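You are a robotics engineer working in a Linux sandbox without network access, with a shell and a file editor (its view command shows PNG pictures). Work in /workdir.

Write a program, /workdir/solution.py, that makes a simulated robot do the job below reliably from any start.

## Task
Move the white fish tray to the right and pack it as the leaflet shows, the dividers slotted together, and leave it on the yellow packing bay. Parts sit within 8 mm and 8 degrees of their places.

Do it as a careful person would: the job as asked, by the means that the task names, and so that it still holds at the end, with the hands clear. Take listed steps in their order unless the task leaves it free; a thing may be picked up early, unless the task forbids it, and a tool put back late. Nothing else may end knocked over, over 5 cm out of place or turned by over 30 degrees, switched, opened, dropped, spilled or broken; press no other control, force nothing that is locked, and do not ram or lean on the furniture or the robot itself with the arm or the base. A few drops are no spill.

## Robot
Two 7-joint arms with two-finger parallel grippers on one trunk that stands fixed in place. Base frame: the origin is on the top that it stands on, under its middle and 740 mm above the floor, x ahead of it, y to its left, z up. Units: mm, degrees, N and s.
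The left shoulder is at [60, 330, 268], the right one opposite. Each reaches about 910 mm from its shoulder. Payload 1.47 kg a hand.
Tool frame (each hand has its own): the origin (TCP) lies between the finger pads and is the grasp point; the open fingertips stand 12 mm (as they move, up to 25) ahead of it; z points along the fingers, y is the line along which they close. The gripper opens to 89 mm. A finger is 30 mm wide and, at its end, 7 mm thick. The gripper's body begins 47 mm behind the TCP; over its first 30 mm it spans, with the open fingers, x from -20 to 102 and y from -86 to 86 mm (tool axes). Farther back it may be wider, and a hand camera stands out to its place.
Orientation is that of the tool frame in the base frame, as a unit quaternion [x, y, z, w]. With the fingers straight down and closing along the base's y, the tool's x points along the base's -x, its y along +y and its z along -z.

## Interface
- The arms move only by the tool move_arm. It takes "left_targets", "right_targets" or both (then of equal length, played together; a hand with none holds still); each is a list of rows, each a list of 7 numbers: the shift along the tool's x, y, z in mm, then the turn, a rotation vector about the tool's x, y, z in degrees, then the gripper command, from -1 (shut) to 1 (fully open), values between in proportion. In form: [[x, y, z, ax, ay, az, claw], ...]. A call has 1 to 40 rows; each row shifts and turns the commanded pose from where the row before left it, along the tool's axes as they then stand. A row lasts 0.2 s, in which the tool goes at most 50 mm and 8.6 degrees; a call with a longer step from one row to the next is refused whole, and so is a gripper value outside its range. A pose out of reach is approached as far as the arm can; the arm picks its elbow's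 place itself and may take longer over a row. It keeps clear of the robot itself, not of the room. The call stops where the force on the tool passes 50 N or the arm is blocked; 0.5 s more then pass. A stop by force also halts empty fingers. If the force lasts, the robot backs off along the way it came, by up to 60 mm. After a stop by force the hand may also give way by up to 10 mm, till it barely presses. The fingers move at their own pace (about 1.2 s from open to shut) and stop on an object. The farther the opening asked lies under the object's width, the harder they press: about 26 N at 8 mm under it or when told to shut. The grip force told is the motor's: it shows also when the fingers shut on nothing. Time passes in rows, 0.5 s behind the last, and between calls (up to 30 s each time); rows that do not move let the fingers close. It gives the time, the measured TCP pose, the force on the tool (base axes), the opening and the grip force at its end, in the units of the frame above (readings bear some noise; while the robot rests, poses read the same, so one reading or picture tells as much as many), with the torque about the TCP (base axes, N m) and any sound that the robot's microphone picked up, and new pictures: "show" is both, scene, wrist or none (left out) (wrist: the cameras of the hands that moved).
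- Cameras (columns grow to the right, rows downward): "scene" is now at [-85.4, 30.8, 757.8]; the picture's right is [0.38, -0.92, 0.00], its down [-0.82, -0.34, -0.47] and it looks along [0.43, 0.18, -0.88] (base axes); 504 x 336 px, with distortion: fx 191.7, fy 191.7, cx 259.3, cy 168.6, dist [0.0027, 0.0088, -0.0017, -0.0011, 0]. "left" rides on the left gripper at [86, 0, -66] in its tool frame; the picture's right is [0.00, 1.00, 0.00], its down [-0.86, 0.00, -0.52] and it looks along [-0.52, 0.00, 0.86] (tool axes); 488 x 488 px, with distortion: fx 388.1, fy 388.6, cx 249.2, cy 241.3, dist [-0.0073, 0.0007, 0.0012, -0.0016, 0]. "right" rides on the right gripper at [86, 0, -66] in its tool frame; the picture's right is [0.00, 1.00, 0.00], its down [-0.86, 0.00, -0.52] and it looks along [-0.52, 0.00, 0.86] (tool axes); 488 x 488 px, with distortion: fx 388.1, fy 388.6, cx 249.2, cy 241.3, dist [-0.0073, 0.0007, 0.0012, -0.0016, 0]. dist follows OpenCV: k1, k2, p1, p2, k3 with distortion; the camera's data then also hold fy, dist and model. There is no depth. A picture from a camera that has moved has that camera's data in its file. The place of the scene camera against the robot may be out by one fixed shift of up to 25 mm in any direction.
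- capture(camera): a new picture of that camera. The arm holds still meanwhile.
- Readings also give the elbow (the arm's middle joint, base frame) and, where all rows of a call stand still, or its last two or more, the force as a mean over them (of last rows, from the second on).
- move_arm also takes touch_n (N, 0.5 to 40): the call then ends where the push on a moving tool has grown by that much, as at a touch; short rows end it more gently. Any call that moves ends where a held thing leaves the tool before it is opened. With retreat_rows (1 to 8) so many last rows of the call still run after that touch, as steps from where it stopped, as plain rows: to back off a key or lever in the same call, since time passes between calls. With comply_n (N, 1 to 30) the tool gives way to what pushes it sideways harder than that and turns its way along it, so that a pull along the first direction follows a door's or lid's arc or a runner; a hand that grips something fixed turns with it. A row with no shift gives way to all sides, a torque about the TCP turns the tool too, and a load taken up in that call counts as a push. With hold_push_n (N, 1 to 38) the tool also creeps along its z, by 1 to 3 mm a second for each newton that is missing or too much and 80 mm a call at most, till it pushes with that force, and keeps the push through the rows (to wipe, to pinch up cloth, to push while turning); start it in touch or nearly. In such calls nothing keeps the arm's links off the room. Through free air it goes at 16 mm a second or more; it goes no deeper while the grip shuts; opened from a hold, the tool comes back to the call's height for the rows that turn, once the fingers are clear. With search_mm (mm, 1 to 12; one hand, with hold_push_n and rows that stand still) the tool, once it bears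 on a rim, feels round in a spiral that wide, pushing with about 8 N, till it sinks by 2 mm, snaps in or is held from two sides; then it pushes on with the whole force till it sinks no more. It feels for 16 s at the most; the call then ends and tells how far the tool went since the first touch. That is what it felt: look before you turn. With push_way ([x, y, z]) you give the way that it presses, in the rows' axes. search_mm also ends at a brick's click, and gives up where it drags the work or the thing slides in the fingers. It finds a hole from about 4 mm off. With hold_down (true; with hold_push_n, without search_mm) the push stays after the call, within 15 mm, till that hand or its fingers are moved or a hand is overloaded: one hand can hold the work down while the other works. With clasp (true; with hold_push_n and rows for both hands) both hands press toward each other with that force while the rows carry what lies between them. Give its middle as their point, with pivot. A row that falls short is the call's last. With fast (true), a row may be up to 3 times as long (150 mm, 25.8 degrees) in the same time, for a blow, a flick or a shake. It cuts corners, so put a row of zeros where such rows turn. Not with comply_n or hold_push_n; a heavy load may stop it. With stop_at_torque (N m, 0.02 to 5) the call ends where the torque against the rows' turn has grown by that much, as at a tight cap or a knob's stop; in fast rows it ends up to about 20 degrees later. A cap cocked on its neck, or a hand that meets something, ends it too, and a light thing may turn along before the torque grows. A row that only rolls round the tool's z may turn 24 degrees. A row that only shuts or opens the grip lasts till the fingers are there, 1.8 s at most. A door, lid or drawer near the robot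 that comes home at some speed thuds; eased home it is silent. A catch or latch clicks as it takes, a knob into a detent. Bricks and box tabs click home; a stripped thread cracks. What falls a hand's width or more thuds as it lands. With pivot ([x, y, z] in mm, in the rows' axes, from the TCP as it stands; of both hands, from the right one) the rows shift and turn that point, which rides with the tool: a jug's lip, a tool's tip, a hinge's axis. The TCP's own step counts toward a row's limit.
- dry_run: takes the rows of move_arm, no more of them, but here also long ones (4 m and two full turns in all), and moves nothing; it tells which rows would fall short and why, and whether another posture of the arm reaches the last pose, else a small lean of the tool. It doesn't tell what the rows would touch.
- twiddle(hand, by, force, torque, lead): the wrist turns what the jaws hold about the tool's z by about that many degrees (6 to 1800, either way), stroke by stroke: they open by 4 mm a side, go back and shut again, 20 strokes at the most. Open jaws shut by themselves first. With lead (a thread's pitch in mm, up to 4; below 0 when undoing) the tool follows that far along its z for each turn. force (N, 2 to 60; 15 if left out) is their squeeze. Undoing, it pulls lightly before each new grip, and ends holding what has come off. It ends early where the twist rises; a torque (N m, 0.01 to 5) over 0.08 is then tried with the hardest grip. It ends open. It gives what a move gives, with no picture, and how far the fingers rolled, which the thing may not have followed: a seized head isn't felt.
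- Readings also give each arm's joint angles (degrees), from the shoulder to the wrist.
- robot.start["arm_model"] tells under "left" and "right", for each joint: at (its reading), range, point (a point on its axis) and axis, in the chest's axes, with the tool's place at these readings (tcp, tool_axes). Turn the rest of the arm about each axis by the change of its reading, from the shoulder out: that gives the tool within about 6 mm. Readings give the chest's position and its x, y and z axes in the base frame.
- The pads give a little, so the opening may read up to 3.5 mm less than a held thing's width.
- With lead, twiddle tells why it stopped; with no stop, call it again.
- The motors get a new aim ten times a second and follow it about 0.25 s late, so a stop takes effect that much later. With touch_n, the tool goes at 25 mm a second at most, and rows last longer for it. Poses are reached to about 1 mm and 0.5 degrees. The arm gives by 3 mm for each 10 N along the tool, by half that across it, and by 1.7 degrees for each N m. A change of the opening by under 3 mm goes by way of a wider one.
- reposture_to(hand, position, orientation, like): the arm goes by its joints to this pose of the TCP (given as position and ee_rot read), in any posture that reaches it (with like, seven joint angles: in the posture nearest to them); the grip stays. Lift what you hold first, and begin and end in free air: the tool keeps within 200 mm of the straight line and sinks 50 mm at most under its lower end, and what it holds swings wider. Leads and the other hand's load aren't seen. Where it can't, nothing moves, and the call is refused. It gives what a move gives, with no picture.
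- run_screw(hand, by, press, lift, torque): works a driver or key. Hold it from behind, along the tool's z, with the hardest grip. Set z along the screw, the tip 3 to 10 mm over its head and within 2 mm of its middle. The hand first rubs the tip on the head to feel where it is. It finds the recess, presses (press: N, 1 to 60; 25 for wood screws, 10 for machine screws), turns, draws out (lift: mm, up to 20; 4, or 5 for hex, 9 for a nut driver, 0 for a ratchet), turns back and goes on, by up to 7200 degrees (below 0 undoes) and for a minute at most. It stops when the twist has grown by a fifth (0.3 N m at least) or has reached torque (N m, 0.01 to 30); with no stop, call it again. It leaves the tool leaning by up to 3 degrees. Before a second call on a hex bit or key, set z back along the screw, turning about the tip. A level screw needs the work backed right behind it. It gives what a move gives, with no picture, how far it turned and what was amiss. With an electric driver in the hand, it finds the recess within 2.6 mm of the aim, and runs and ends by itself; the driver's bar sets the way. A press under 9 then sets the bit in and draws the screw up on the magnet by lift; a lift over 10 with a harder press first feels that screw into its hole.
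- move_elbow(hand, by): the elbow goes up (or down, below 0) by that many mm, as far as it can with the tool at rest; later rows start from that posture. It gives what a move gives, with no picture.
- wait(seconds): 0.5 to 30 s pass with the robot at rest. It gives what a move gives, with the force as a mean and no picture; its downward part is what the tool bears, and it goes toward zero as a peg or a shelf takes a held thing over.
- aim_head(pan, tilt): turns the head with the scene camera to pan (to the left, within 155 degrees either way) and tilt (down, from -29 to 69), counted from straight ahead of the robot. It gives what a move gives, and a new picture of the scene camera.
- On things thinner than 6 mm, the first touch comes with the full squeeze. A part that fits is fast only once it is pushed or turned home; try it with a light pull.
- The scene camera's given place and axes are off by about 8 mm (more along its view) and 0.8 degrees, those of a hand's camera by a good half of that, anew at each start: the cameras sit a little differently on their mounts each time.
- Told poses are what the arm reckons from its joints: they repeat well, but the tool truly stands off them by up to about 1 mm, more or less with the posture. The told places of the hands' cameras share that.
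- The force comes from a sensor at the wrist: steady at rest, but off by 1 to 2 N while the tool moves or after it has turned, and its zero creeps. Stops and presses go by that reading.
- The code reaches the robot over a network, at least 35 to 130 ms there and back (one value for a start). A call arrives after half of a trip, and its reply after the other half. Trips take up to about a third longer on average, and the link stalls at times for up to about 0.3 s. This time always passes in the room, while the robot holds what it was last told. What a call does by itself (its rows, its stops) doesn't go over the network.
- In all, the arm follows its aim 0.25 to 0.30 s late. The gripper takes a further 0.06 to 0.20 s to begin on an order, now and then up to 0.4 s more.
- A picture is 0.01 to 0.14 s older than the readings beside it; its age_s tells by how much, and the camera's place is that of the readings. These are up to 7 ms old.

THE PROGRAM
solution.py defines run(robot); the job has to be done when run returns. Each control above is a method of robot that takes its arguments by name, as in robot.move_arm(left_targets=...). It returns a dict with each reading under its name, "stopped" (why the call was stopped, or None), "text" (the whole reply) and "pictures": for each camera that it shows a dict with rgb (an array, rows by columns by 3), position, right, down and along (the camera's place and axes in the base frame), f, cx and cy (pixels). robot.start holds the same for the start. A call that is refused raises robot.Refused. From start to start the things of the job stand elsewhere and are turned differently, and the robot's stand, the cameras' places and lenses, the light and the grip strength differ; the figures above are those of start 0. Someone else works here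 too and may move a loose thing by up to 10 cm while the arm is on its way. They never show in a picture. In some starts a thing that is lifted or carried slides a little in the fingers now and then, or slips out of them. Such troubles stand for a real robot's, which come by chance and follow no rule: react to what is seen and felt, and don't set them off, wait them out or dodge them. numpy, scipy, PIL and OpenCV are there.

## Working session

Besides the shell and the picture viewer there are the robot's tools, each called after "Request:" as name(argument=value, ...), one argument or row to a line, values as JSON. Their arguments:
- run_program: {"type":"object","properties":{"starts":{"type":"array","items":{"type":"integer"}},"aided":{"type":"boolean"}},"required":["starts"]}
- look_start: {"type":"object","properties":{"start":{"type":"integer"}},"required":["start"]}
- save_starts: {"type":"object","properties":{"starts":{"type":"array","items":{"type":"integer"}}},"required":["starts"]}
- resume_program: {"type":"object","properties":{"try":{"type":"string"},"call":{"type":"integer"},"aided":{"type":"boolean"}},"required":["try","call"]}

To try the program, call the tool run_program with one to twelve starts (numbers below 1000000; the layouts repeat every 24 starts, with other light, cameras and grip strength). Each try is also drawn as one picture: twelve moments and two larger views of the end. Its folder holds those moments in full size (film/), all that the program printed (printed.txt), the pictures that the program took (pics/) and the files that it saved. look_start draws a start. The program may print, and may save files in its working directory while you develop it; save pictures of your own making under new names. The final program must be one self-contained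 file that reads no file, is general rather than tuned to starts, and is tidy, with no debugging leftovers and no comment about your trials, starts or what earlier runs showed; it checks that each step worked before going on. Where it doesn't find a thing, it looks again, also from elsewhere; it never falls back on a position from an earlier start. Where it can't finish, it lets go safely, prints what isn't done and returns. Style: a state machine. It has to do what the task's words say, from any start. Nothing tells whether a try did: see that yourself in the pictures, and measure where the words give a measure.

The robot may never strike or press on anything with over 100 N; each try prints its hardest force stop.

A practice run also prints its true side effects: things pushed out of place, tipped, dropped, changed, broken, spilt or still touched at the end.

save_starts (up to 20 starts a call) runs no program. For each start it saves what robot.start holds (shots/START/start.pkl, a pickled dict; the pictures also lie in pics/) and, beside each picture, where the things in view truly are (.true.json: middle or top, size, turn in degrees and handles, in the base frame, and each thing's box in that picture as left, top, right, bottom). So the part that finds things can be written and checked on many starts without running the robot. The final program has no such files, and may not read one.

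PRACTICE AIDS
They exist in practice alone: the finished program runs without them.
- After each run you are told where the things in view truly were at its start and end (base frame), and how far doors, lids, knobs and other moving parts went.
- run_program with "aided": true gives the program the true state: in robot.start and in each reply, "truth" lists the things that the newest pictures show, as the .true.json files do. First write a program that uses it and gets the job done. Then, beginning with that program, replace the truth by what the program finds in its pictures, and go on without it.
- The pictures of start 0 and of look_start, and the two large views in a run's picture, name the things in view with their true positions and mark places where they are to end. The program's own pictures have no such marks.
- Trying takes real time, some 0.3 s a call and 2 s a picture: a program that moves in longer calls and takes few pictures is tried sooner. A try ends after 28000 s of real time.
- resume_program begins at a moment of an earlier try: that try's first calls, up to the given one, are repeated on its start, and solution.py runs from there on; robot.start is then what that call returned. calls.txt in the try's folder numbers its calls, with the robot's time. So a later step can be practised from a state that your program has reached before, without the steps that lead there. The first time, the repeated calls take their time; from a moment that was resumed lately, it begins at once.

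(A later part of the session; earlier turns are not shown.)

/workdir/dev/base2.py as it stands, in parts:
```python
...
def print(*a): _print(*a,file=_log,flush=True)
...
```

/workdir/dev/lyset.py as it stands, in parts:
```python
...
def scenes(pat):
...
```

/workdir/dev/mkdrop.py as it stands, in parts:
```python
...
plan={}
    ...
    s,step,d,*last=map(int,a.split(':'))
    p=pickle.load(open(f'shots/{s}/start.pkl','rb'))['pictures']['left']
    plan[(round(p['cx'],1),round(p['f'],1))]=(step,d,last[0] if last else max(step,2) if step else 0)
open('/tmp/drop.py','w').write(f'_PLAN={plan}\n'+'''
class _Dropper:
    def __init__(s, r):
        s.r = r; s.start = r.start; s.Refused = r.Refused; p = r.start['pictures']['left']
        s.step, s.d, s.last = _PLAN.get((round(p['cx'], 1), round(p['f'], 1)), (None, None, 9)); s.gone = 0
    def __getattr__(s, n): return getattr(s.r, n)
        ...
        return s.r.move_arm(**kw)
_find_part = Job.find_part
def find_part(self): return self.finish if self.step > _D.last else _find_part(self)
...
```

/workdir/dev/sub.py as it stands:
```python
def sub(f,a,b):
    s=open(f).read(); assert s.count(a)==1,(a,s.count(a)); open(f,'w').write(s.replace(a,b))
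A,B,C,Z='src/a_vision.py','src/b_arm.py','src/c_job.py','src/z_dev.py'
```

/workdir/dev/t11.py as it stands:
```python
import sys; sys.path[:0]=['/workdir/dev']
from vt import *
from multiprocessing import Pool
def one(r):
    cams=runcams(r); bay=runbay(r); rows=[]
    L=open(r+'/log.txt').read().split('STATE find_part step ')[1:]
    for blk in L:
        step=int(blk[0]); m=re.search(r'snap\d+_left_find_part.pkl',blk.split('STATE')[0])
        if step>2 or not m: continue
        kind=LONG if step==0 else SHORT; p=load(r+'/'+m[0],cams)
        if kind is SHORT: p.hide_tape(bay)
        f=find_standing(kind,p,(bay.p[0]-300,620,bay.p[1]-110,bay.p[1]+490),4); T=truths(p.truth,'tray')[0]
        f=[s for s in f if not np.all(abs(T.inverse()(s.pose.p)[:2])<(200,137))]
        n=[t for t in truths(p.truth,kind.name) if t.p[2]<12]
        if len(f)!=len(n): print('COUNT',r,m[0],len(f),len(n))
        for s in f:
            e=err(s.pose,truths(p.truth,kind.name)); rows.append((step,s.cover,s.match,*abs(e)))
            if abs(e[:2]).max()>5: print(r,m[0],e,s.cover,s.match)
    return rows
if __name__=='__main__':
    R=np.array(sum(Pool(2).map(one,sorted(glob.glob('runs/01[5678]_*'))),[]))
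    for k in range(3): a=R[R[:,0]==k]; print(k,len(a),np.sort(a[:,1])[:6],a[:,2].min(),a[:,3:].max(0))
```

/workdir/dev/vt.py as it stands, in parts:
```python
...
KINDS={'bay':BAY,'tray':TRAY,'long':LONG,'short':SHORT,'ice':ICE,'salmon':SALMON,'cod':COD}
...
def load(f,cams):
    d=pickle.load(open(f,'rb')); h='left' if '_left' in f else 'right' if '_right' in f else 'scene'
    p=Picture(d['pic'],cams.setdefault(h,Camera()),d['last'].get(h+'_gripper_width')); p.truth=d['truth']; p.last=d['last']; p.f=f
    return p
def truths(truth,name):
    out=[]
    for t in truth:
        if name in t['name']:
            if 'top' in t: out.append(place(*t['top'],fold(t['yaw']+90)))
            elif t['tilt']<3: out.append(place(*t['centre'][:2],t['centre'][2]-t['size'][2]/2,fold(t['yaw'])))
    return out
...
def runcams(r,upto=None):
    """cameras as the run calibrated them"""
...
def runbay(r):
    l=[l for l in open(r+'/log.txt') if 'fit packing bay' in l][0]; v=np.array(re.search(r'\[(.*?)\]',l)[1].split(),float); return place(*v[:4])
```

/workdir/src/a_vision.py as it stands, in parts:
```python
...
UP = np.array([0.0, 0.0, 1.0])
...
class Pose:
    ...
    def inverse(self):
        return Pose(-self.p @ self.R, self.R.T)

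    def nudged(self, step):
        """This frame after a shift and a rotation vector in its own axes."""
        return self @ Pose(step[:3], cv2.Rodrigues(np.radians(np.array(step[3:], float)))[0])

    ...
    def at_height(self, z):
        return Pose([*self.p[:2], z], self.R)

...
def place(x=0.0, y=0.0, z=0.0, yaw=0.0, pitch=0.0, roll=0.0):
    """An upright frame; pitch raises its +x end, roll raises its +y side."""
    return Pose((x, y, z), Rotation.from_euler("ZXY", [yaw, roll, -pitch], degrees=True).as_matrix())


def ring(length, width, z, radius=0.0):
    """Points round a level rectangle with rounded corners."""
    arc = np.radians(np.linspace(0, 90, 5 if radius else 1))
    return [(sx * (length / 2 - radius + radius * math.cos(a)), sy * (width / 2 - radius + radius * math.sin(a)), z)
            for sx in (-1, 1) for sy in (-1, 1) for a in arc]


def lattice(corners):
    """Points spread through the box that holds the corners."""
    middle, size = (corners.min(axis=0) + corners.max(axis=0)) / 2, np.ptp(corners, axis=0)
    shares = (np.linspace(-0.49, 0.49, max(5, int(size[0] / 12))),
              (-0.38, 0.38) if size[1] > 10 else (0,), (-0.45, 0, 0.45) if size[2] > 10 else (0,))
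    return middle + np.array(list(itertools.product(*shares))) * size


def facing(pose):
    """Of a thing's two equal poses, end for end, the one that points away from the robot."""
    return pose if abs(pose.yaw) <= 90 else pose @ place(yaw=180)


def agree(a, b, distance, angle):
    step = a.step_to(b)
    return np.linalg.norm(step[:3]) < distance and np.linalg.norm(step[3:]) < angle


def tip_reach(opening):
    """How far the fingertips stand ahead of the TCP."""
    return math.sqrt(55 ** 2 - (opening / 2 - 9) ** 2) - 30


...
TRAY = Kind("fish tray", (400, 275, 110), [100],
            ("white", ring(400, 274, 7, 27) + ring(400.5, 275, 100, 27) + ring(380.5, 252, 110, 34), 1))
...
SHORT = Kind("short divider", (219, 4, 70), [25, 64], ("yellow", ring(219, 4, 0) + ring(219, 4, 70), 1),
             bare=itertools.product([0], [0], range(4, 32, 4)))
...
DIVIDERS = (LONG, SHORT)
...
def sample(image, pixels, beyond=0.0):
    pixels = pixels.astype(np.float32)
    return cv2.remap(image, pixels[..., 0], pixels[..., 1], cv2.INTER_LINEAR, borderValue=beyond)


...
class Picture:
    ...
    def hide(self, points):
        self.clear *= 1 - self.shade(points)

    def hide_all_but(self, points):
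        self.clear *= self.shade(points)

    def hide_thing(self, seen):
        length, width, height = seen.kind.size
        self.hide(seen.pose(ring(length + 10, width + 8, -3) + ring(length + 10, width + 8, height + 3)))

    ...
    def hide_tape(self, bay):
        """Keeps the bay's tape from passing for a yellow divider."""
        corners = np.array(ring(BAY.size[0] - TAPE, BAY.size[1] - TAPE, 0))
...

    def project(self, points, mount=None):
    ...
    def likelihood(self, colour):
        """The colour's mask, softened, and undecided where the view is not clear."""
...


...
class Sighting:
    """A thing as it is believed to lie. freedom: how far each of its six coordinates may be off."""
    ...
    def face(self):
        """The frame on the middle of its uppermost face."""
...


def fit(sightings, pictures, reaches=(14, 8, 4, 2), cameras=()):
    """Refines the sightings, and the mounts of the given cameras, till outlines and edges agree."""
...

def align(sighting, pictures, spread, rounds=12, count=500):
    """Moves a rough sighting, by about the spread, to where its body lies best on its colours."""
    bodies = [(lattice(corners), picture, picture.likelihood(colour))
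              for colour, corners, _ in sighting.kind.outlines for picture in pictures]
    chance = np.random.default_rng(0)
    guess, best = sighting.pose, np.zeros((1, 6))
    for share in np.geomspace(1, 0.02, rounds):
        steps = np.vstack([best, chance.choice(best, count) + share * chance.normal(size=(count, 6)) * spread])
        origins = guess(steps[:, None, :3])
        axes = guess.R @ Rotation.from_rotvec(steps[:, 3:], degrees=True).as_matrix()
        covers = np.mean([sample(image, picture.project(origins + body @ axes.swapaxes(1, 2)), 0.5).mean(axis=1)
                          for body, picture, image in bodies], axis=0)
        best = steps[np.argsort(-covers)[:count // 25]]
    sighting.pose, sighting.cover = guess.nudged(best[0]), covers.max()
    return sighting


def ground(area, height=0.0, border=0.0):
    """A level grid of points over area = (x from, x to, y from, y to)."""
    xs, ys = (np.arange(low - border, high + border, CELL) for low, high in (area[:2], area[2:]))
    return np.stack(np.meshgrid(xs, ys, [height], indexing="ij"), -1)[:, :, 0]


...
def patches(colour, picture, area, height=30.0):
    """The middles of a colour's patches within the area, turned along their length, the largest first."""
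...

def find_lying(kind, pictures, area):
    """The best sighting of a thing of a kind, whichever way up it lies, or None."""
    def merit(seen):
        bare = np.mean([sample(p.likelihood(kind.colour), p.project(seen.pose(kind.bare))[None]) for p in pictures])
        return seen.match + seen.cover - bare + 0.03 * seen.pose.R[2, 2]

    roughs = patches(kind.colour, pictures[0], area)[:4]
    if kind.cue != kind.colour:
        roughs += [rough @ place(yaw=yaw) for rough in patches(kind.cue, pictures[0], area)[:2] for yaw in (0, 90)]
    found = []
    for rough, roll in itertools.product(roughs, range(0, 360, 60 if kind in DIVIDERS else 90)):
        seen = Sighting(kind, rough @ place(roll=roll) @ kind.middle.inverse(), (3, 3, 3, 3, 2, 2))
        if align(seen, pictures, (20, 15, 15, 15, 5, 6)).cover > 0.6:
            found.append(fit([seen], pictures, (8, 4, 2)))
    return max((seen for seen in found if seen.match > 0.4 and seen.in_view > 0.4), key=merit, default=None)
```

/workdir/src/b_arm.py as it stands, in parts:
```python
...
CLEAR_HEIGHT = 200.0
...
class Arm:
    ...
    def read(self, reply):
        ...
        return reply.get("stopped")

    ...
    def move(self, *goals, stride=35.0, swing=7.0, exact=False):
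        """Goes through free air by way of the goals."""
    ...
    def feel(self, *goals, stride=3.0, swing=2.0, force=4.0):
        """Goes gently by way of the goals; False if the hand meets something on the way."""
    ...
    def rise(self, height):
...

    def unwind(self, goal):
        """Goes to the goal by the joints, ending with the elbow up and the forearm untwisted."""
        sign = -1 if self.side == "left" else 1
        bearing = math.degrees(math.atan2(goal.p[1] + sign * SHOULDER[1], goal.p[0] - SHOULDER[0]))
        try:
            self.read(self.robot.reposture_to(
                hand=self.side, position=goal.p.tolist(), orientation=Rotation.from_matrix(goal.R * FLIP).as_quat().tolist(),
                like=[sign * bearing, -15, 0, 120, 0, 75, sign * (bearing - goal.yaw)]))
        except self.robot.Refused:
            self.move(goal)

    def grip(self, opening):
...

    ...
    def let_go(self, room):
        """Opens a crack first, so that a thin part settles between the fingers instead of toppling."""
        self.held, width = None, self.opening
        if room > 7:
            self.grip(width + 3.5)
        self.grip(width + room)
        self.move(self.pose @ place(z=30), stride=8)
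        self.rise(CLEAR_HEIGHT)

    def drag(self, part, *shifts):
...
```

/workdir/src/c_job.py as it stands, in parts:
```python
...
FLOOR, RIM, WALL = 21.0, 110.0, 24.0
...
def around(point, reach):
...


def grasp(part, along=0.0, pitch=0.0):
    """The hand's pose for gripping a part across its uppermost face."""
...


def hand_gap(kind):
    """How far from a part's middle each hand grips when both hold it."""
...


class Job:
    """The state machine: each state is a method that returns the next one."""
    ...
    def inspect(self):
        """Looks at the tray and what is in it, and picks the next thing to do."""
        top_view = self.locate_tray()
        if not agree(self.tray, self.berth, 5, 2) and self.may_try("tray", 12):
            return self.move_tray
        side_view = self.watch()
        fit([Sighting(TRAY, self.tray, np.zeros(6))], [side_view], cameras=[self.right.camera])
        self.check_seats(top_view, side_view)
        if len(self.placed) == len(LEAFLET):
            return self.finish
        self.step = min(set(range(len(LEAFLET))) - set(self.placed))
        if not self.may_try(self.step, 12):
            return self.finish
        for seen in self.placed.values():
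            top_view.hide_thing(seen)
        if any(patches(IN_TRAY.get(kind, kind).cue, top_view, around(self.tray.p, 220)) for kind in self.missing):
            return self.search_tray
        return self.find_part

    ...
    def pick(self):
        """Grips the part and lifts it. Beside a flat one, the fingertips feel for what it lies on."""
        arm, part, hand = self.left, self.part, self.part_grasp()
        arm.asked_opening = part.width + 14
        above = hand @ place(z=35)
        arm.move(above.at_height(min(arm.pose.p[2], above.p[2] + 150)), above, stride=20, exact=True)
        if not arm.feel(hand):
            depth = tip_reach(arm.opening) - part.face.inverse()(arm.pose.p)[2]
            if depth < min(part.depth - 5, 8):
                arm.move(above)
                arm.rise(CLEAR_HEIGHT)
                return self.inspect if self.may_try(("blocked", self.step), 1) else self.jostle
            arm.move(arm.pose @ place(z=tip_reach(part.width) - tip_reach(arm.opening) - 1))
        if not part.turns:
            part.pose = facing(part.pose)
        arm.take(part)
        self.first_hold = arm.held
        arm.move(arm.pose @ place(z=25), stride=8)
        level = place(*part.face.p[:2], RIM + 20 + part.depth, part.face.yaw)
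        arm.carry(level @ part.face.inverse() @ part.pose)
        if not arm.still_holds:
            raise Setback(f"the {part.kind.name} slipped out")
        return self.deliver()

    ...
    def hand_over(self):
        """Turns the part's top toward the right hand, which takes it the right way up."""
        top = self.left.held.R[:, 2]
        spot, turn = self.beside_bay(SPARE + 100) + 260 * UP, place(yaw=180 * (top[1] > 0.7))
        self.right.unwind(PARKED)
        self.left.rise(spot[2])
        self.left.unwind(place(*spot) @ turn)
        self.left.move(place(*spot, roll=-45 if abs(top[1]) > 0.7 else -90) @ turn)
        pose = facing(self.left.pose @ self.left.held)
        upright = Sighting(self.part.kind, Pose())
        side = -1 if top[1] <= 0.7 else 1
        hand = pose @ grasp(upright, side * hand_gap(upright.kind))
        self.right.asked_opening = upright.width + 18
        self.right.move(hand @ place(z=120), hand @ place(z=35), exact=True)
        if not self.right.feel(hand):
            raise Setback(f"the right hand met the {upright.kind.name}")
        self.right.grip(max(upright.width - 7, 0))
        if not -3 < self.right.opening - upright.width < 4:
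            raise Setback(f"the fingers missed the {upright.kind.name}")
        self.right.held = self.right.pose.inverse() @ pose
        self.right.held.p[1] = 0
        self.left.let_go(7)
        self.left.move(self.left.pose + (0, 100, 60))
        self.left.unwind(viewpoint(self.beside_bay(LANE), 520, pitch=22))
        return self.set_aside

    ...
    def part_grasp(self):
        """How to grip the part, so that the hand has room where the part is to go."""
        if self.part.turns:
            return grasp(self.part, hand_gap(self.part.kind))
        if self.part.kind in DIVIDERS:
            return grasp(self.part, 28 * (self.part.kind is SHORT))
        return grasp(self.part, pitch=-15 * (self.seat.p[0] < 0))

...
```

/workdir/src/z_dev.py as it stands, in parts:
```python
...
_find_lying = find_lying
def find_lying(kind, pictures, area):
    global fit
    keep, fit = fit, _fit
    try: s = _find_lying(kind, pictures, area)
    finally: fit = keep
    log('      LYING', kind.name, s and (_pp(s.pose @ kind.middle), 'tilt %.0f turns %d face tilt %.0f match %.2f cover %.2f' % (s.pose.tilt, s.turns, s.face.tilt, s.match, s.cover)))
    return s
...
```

View /tmp/a.png

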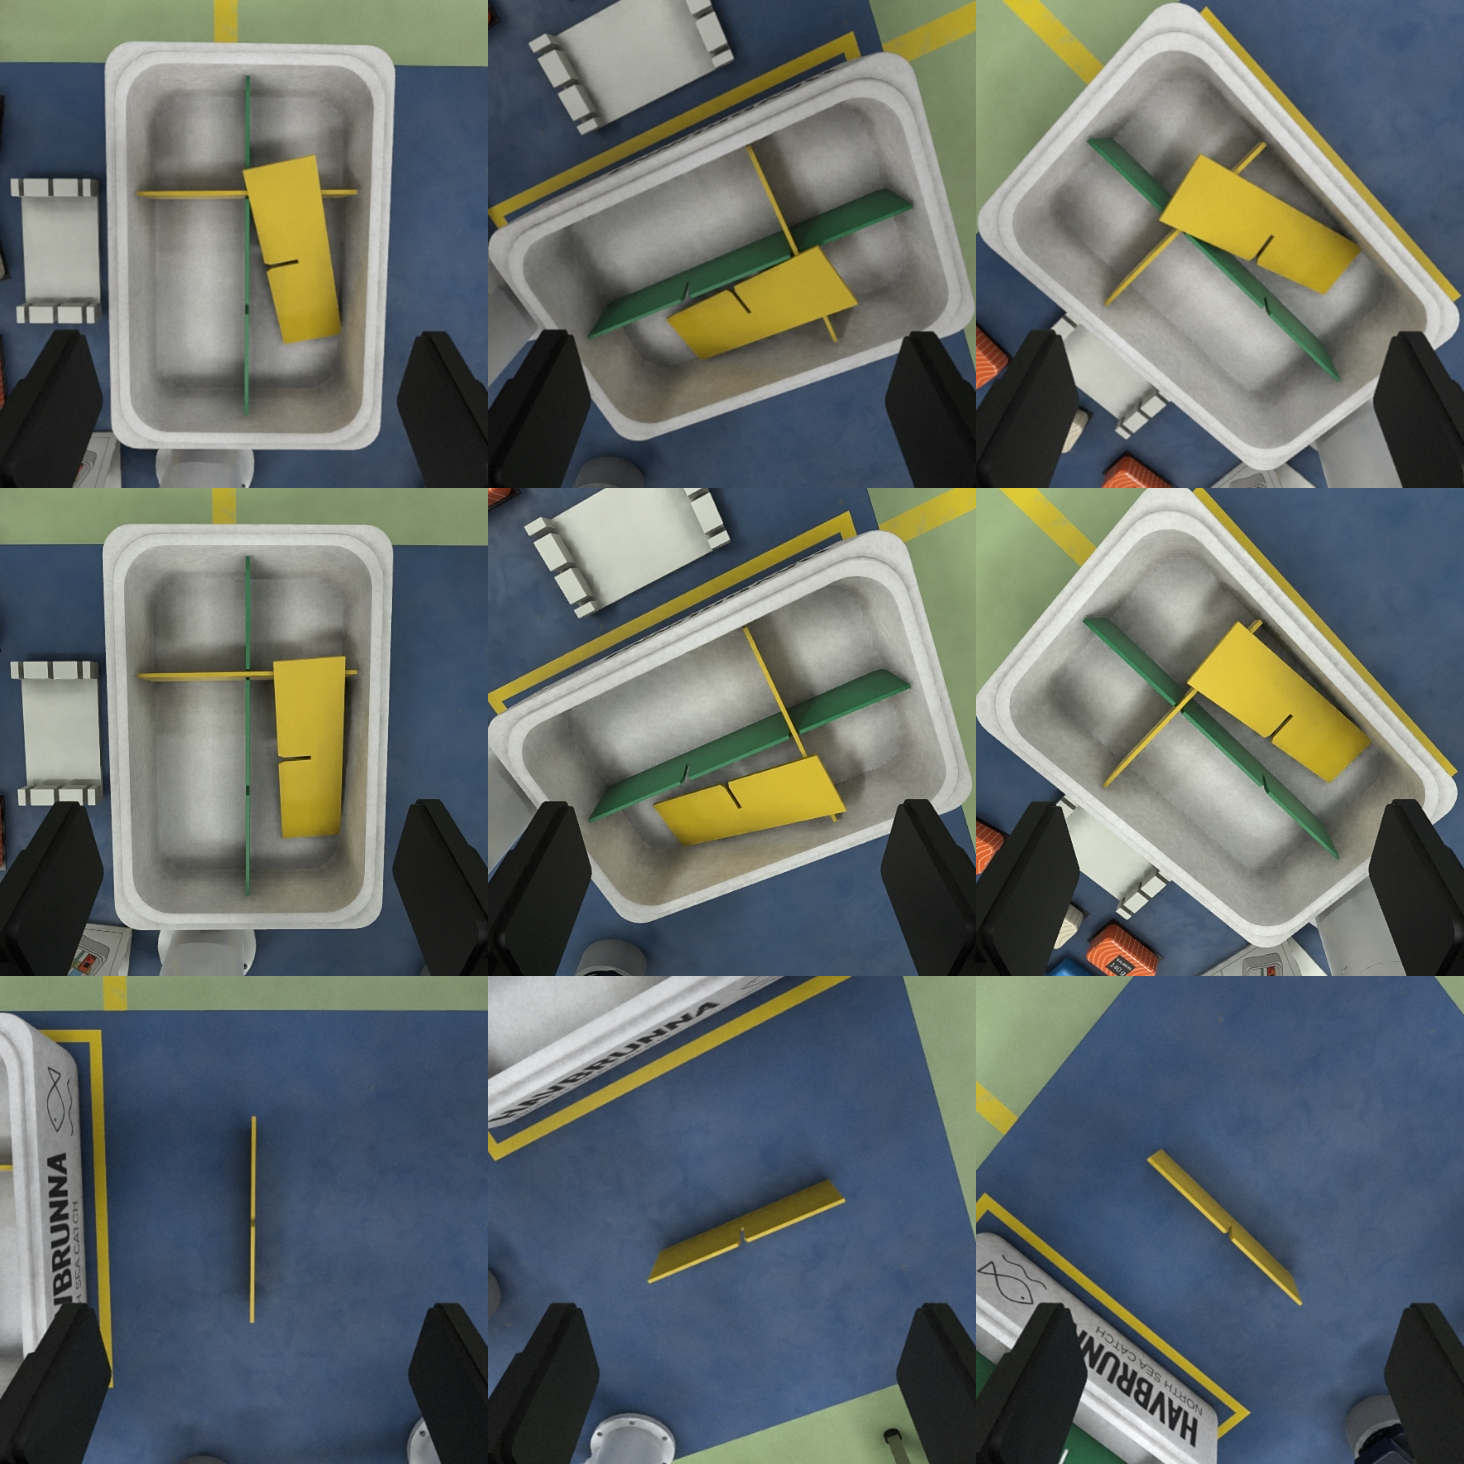

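```bash
cd /workdir && python3 - <<'E'
import sys; sys.path[:0]=['dev']
from sub import *
s=open(A).read()
a=s.index('def align('); b=s.index('def ground(')
s=s[:a]+'''def align(sighting, pictures, spread, floor=-math.inf, rounds=16, count=400):
    """Moves a rough sighting, by about the spread, to where it covers most of its colour and least else."""
    kind, guess, best = sighting.kind, sighting.pose @ sighting.kind.middle, np.zeros((1, 6))
    size, body = np.array(kind.size), lattice(kind.size)
    views = [(picture, picture.likelihood(kind.colour)) for picture in pictures]
    chance = np.random.default_rng(0)
    for share in np.geomspace(1, 0.02, rounds):
        steps = np.vstack([best, chance.choice(best, count) + share * chance.normal(size=(count, 6)) * spread])
        middles = guess.p + steps[:, :3] @ guess.R.T
        axes = guess.R @ Rotation.from_rotvec(steps[:, 3:], degrees=True).as_matrix()
        points = middles[:, None] + body @ axes.swapaxes(1, 2)
        covers = np.array([sample(image, picture.project(points), 0.5).mean(axis=1) for picture, image in views])
        sights = np.array([np.einsum("ni,nij->nj", picture.told.p - middles, axes) for picture in pictures])
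        areas = abs(sights) @ (1 / size) / np.linalg.norm(sights, axis=2) ** 3
        sunk = np.maximum(floor - points[..., 2].min(axis=1), 0)
        order = np.argsort(np.sum(areas * (0.5 + 0.02 * sunk - covers), axis=0))
        best = steps[order[:count // 25]]
    sighting.pose, sighting.cover = guess.nudged(best[0]) @ kind.middle.inverse(), covers[:, order[0]].mean()
    return sighting


'''+s[b:]
a=s.index('def lattice('); b=s.index('def facing(')
s=s[:a]+'''def lattice(size):
    """Points spread evenly through a box of that size about the origin."""
    counts = np.ceil(np.array(size) / (12, 16, 9))
    return np.array(list(itertools.product(*((np.arange(n) + 0.5) / n - 0.5 for n in counts)))) * size


'''+s[b:]
a=s.index('def find_lying(')
s=s[:a]+'''def find_lying(kind, pictures, area, floor=0.0):
    """The best sighting of a thing of a kind, whichever way up it lies, or None."""
    def merit(seen):
        bare = np.mean([sample(p.likelihood(kind.colour), p.project(seen.pose(kind.bare))[None]) for p in pictures])
        return seen.match + seen.cover - bare + 0.03 * seen.pose.R[2, 2]

    roughs = patches(kind.colour, pictures[0], area, floor + 30)[:4]
    if kind.cue != kind.colour:
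        roughs += [rough @ place(yaw=yaw) for rough in patches(kind.cue, pictures[0], area)[:2] for yaw in (0, 90)]
    found = []
    for rough, roll in itertools.product(roughs, (0, 60, 120) if kind in DIVIDERS else (0, 90)):
        seen = align(Sighting(kind, rough @ place(roll=roll) @ kind.middle.inverse()), pictures, (20, 20, 20, 20, 10, 10), floor)
        if seen.cover > 0.6:
            for flip in (0, 180):
                pose = seen.pose @ kind.middle @ place(roll=flip) @ kind.middle.inverse()
                found.append(fit([Sighting(kind, pose, (3, 3, 3, 3, 2, 2))], pictures, (8, 4, 2)))
    return max((seen for seen in found if seen.match > 0.5 and seen.in_view > 0.3), key=merit, default=None)
'''
open(A,'w').write(s)
E
cat > dev/t12.py <<'E'
import sys; sys.path[:0]=['/workdir/dev']
from vt import *
from multiprocessing import Pool
MOUTH=ring(342,218,110,20)
def prep(sc):
    r,st,fs,t,tg=sc; cams=runcams(r); P=[load(f,cams) for f in fs]; bay=runbay(r)
    kind=[k for n,k in KINDS.items() if n in t['name']][0]
    T=(truths(sum((p.truth for p in P),[]),'tray') or [bay])[0]
    for p in P:
        if kind is SHORT: p.hide_tape(bay)
        if st=='search_tray':
            p.hide_all_but(T(TRAY.outlines[0][1]))
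            for k in DIVIDERS:
                for q in truths(P[0].truth,k.name):
                    if q.p[2]>15: p.hide_thing(Sighting(k,q))
        else: p.hide(T(MOUTH))
    return kind,P,(tg[0]-240,620,tg[1]-240,tg[1]+240),21*(st=='search_tray')
def one(sc):
    t=sc[3]; a=prep(sc); t0=time.process_time(); s=find_lying(*a); o=f"{sc[0][9:]} {sc[2][0].split('snap')[1][:3]} {t['centre']} {t['tilt']}: "
    if not s: return o+'NONE'
    e=(s.pose@s.kind.middle).p-t['centre']; d=s.pose.tilt-t['tilt']
    return o+f"{e.round(1)} dt {d:.0f} m {s.match:.2f} c {s.cover:.2f} v {s.in_view:.2f} {time.process_time()-t0:.1f}s"+(' BAD' if abs(e).max()>5 or abs(d)>5 else '')
if __name__=='__main__':
    for i,l in enumerate(Pool(2).map(one,pickle.load(open('/tmp/scenes.pkl','rb')))):
        if len(sys.argv)>1 or 'BAD' in l or 'NONE' in l: print(i,l)
E
python3 dev/t12.py v | sed 's/\.0\([],]\)/\1/g' | tr -s ' '
```

```text
0 start0 033 [332, 224, 65] 85: [-0.3 0.1 0.2] dt -0 m 0.95 c 0.00 v 0.77 2.3s
1 start0 104 [323, 225, 63] 86: [ 0. 0.2 -0.3] dt -1 m 0.99 c 0.00 v 0.76 2.4s
2 start1 028 [323, 222, 64] 86: [-0.7 -0. -0.7] dt -1 m 0.95 c 0.00 v 0.79 2.9s
3 start1 113 [314, 223, 60] 86: [-0.9 0.1 0.5] dt -0 m 1.00 c 0.00 v 0.68 1.2s
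4 start1 123 [296, 220, 58] 90: [-1.1 0.3 -0.1] dt -0 m 0.88 c 0.00 v 0.77 1.2s
5 start1 128 [288, 223, 23] 90: [-0.1 0.3 -1.2] dt -1 m 0.96 c 0.00 v 0.80 1.2s
6 start10 033 [332, 244, 74] 70: [-1.5 -1.2 0. ] dt -1 m 0.96 c 0.00 v 0.76 2.2s
7 start10 071 [321, 243, 71] 69: [-1.4 -1.2 0.3] dt -1 m 0.96 c 0.00 v 0.80 2.2s
8 start10 090 [302, 228, 23] 90: [-1.2 -1. -1.5] dt 3 m 0.95 c 0.00 v 0.85 1.2s
9 start10 116 [363, 277, 23] 90: [-1.9 -1.2 -0.8] dt 1 m 0.99 c 0.00 v 1.00 1.2s
10 start10 136 [359, 263, 23] 90: [-1.6 -0.8 -0.5] dt 1 m 0.98 c 0.00 v 1.00 1.2s
11 start10 141 [365, 245, 23] 90: [-1. -0.6 -1.2] dt 0 m 0.99 c 0.00 v 1.00 1.1s
12 start10 151 [370, 231, 23] 90: [-1.3 -0.4 -0.7] dt 0 m 0.97 c 0.00 v 1.00 1.2s
13 start10 162 [371, 221, 23] 90: [-0.9 -1. -0.4] dt -0 m 0.98 c 0.00 v 1.00 1.3s
14 start12 048 [311, 325, 61] 89: [0.3 1.6 0.2] dt -1 m 0.93 c 0.00 v 0.73 2.5s
15 start12 081 [278, 331, 23] 90: [ 0.4 1.2 -1.2] dt 2 m 0.83 c 0.00 v 0.87 1.2s
16 start12 168 [411, -133, 2] 90: [0.3 1.2 1. ] dt 3 m 0.99 c 0.00 v 1.00 1.8s
17 start13 028 [324, 222, 64] 86: [ 0. -0.3 0. ] dt -1 m 0.92 c 0.00 v 0.81 2.5s
18 start15 028 [314, 209, 61] 89: [ 0.3 1. -0.9] dt 2 m 0.99 c 0.00 v 0.87 2.3s
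19 start15 150 [288, 210, 23] 90: [2.6 1.7 1. ] dt 3 m 0.98 c 0.00 v 0.71 1.3s
20 start16 028 [327, 217, 60] 93: [-0.2 0.3 -0.6] dt -0 m 0.98 c 0.00 v 0.77 1.3s
21 start16 086 [314, 221, 23] 90: [ 0.2 -0. -1. ] dt 1 m 0.95 c 0.00 v 0.74 1.2s
22 start2 035 [326, 167, 60] 93: [ 0.1 -0.4 -0.8] dt 0 m 0.95 c 0.00 v 0.78 1.3s
23 start2 040 [311, 174, 23] 90: [ 0.9 -1.2 -1.4] dt -0 m 0.97 c 0.00 v 0.82 1.2s
24 start3 028 [320, 224, 63] 86: [ 0.1 -0.3 -0.1] dt -1 m 1.00 c 0.00 v 0.77 2.4s
25 start3 085 [302, 222, 59] 87: [ 0.6 0.3 -0.4] dt -1 m 1.00 c 0.00 v 0.64 1.0s
26 start3 090 [281, 224, 23] 90: [ 0.2 -0.4 -1.6] dt -1 m 0.97 c 0.00 v 0.76 1.3s
27 start4 033 [312, 247, 74] 70: [-0.7 -0.8 -0. ] dt -1 m 0.96 c 0.00 v 0.76 2.5s
28 start4 049 [341, -21, 2] 90: [ 0.2 -0.8 0.5] dt -0 m 0.98 c 0.00 v 1.00 2.1s
29 start4 148 [346, -31, 2] 90: [-0.1 -0.5 0.3] dt 0 m 0.98 c 0.00 v 1.00 2.1s
30 start7 028 [329, 244, 74] 68: [-0.6 -0.3 -1.1] dt -0 m 0.93 c 0.00 v 0.76 2.6s
31 start7 033 [301, 321, 23] 90: [-0.1 -0.3 -4.9] dt -1 m 0.90 c 0.00 v 0.58 1.4s
32 start7 071 [312, 317, 23] 90: [ 0.5 -0.8 -0.4] dt 1 m 0.97 c 0.00 v 1.00 1.3s
33 start7 113 [321, 317, 23] 90: [ 0.1 -0.3 -0.8] dt 0 m 0.98 c 0.00 v 1.00 1.4s
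34 start9 034 [332, 247, 74] 69: [-2.1 -0.5 0.4] dt -0 m 0.93 c 0.00 v 0.76 1.8s
35 start9 050 [365, -65, 35] 180: [-2.7 0.7 0.9] dt -0 m 0.97 c 0.00 v 1.00 2.0s
```

```bash
cd /workdir && python3 - <<'E'
import sys; sys.path[:0]=['dev']
from sub import *
sub(A,"return seen.match + seen.cover - bare + 0.03 * seen.pose.R[2, 2]","return seen.match + 0.3 * seen.in_view - bare + 0.03 * seen.pose.R[2, 2]")
sub(C,"""        arm.move(above.at_height(min(arm.pose.p[2], above.p[2] + 150)), above, stride=20, exact=True)
        if not arm.feel(hand):
            depth = tip_reach(arm.opening) - part.face.inverse()(arm.pose.p)[2]
            if depth < min(part.depth - 5, 8):
                arm.move(above)
                arm.rise(CLEAR_HEIGHT)
""","""        if not agree(arm.pose, above, 90, 10):
            arm.move(above + 150 * UP, above + 80 * UP)
        if not arm.feel(above, stride=5) or not arm.feel(hand):
            depth = tip_reach(arm.opening) - part.face.inverse()(arm.pose.p)[2]
            if depth < min(part.depth - 5, 8):
                arm.back_off()
""")
sub(B,"""        self.grip(width + room)
        self.move(self.pose @ place(z=30), stride=8)
        self.rise(CLEAR_HEIGHT)
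""","""        self.grip(width + room)
        self.back_off()
""")
sub(B,"""    def unwind(self, goal):""","""    def back_off(self):
        self.move(self.pose @ place(z=30), stride=8)
        self.rise(CLEAR_HEIGHT)

    def unwind(self, goal):""")
sub(C,"""        side = -1 if top[1] <= 0.7 else 1
        hand = pose @ grasp(upright, side * hand_gap(upright.kind))
""","""        along = pose.inverse()(self.left.pose.p)[0]
        hand = pose @ grasp(upright, along - math.copysign(2 * hand_gap(upright.kind), along))
""")
sub(C,"""        if self.part.turns:
            return grasp(self.part, hand_gap(self.part.kind))
""","""        slope = self.part.face.R[2, 0]
        if self.part.turns and abs(slope) > 0.15:
            return grasp(self.part, math.copysign(min(85, self.part.kind.size[0] / 2 - 23), slope))
        if self.part.turns:
            return grasp(self.part, hand_gap(self.part.kind))
""")
sub(C,"around(self.tray.p, 220))\n            if not part:","around(self.tray.p, 220), FLOOR)\n            if not part:")
sub(Z,"def find_lying(kind, pictures, area):","def find_lying(kind, pictures, *area):")
sub(Z,"_find_lying(kind, pictures, area)","_find_lying(kind, pictures, *area)")
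sub(Z,"match %.2f cover %.2f' % (s.pose.tilt, s.turns, s.face.tilt, s.match, s.cover)","m %.2f' % (s.pose.tilt, s.turns, s.face.tilt, s.match)")
f='dev/mkdrop.py'
sub(f,"['pictures']['left']\n    plan[(round(p['cx'],1),round(p['f'],1))]","\n    plan[tuple(p['right_position'])]")
sub(f,"; p = r.start['pictures']['left']","")
sub(f,"_PLAN.get((round(p['cx'], 1), round(p['f'], 1)), (None, None, 9))","_PLAN[min(_PLAN, key=lambda k: np.linalg.norm(np.array(k) - r.start['right_position']))]")
sub(f,"_find_part = Job.find_part","def print(*a, **k): __import__('builtins').print(*a, **k) if k or (a[0].startswith('Not') and not 'part' in a[0]) else None\n_find_part = Job.find_part")
E
python3 dev/t11.py | tail -8; python3 dev/mkdrop.py 0:0:40 1:0:50 2:0:120 3:0:120 4:0:170 7:0:190 9:1:50 10:2:60 12:1:120 13:2:130 15:1:170 16:2:210
```

```text
runs/015_start14 snap014_left_find_part.pkl [ 6.62 -0.81 -2.    0.01] 0.98611856 0.9515151515151515
runs/015_start3 snap014_left_find_part.pkl [ 5.52 -0.1  -2.   -0.02] 0.9883843 0.9520958083832335
runs/016_start15 snap014_left_find_part.pkl [ 5.44  2.37 -2.    0.1 ] 0.98531103 0.9518072289156626
runs/016_start16 snap014_left_find_part.pkl [-5.57  0.07 -2.   -0.02] 0.9862358 0.9518072289156626
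runs/017_start101 snap015_left_find_part.pkl [ 5.11 -0.56 -2.    0.15] 0.99041075 0.9520958083832335
0 42 [0.87 0.98 0.98 0.98 0.98 0.98] 0.6325301204819277 [46.31  2.37  4.    0.72]
1 79 [0.94 0.95 0.96 0.96 0.97 0.97] 0.5181818181818182 [999. 999. 999. 999.]
2 36 [0.96 0.97 0.97 0.97 0.98 0.98] 0.6306306306306306 [ 38.63 232.    21.    89.82]
```

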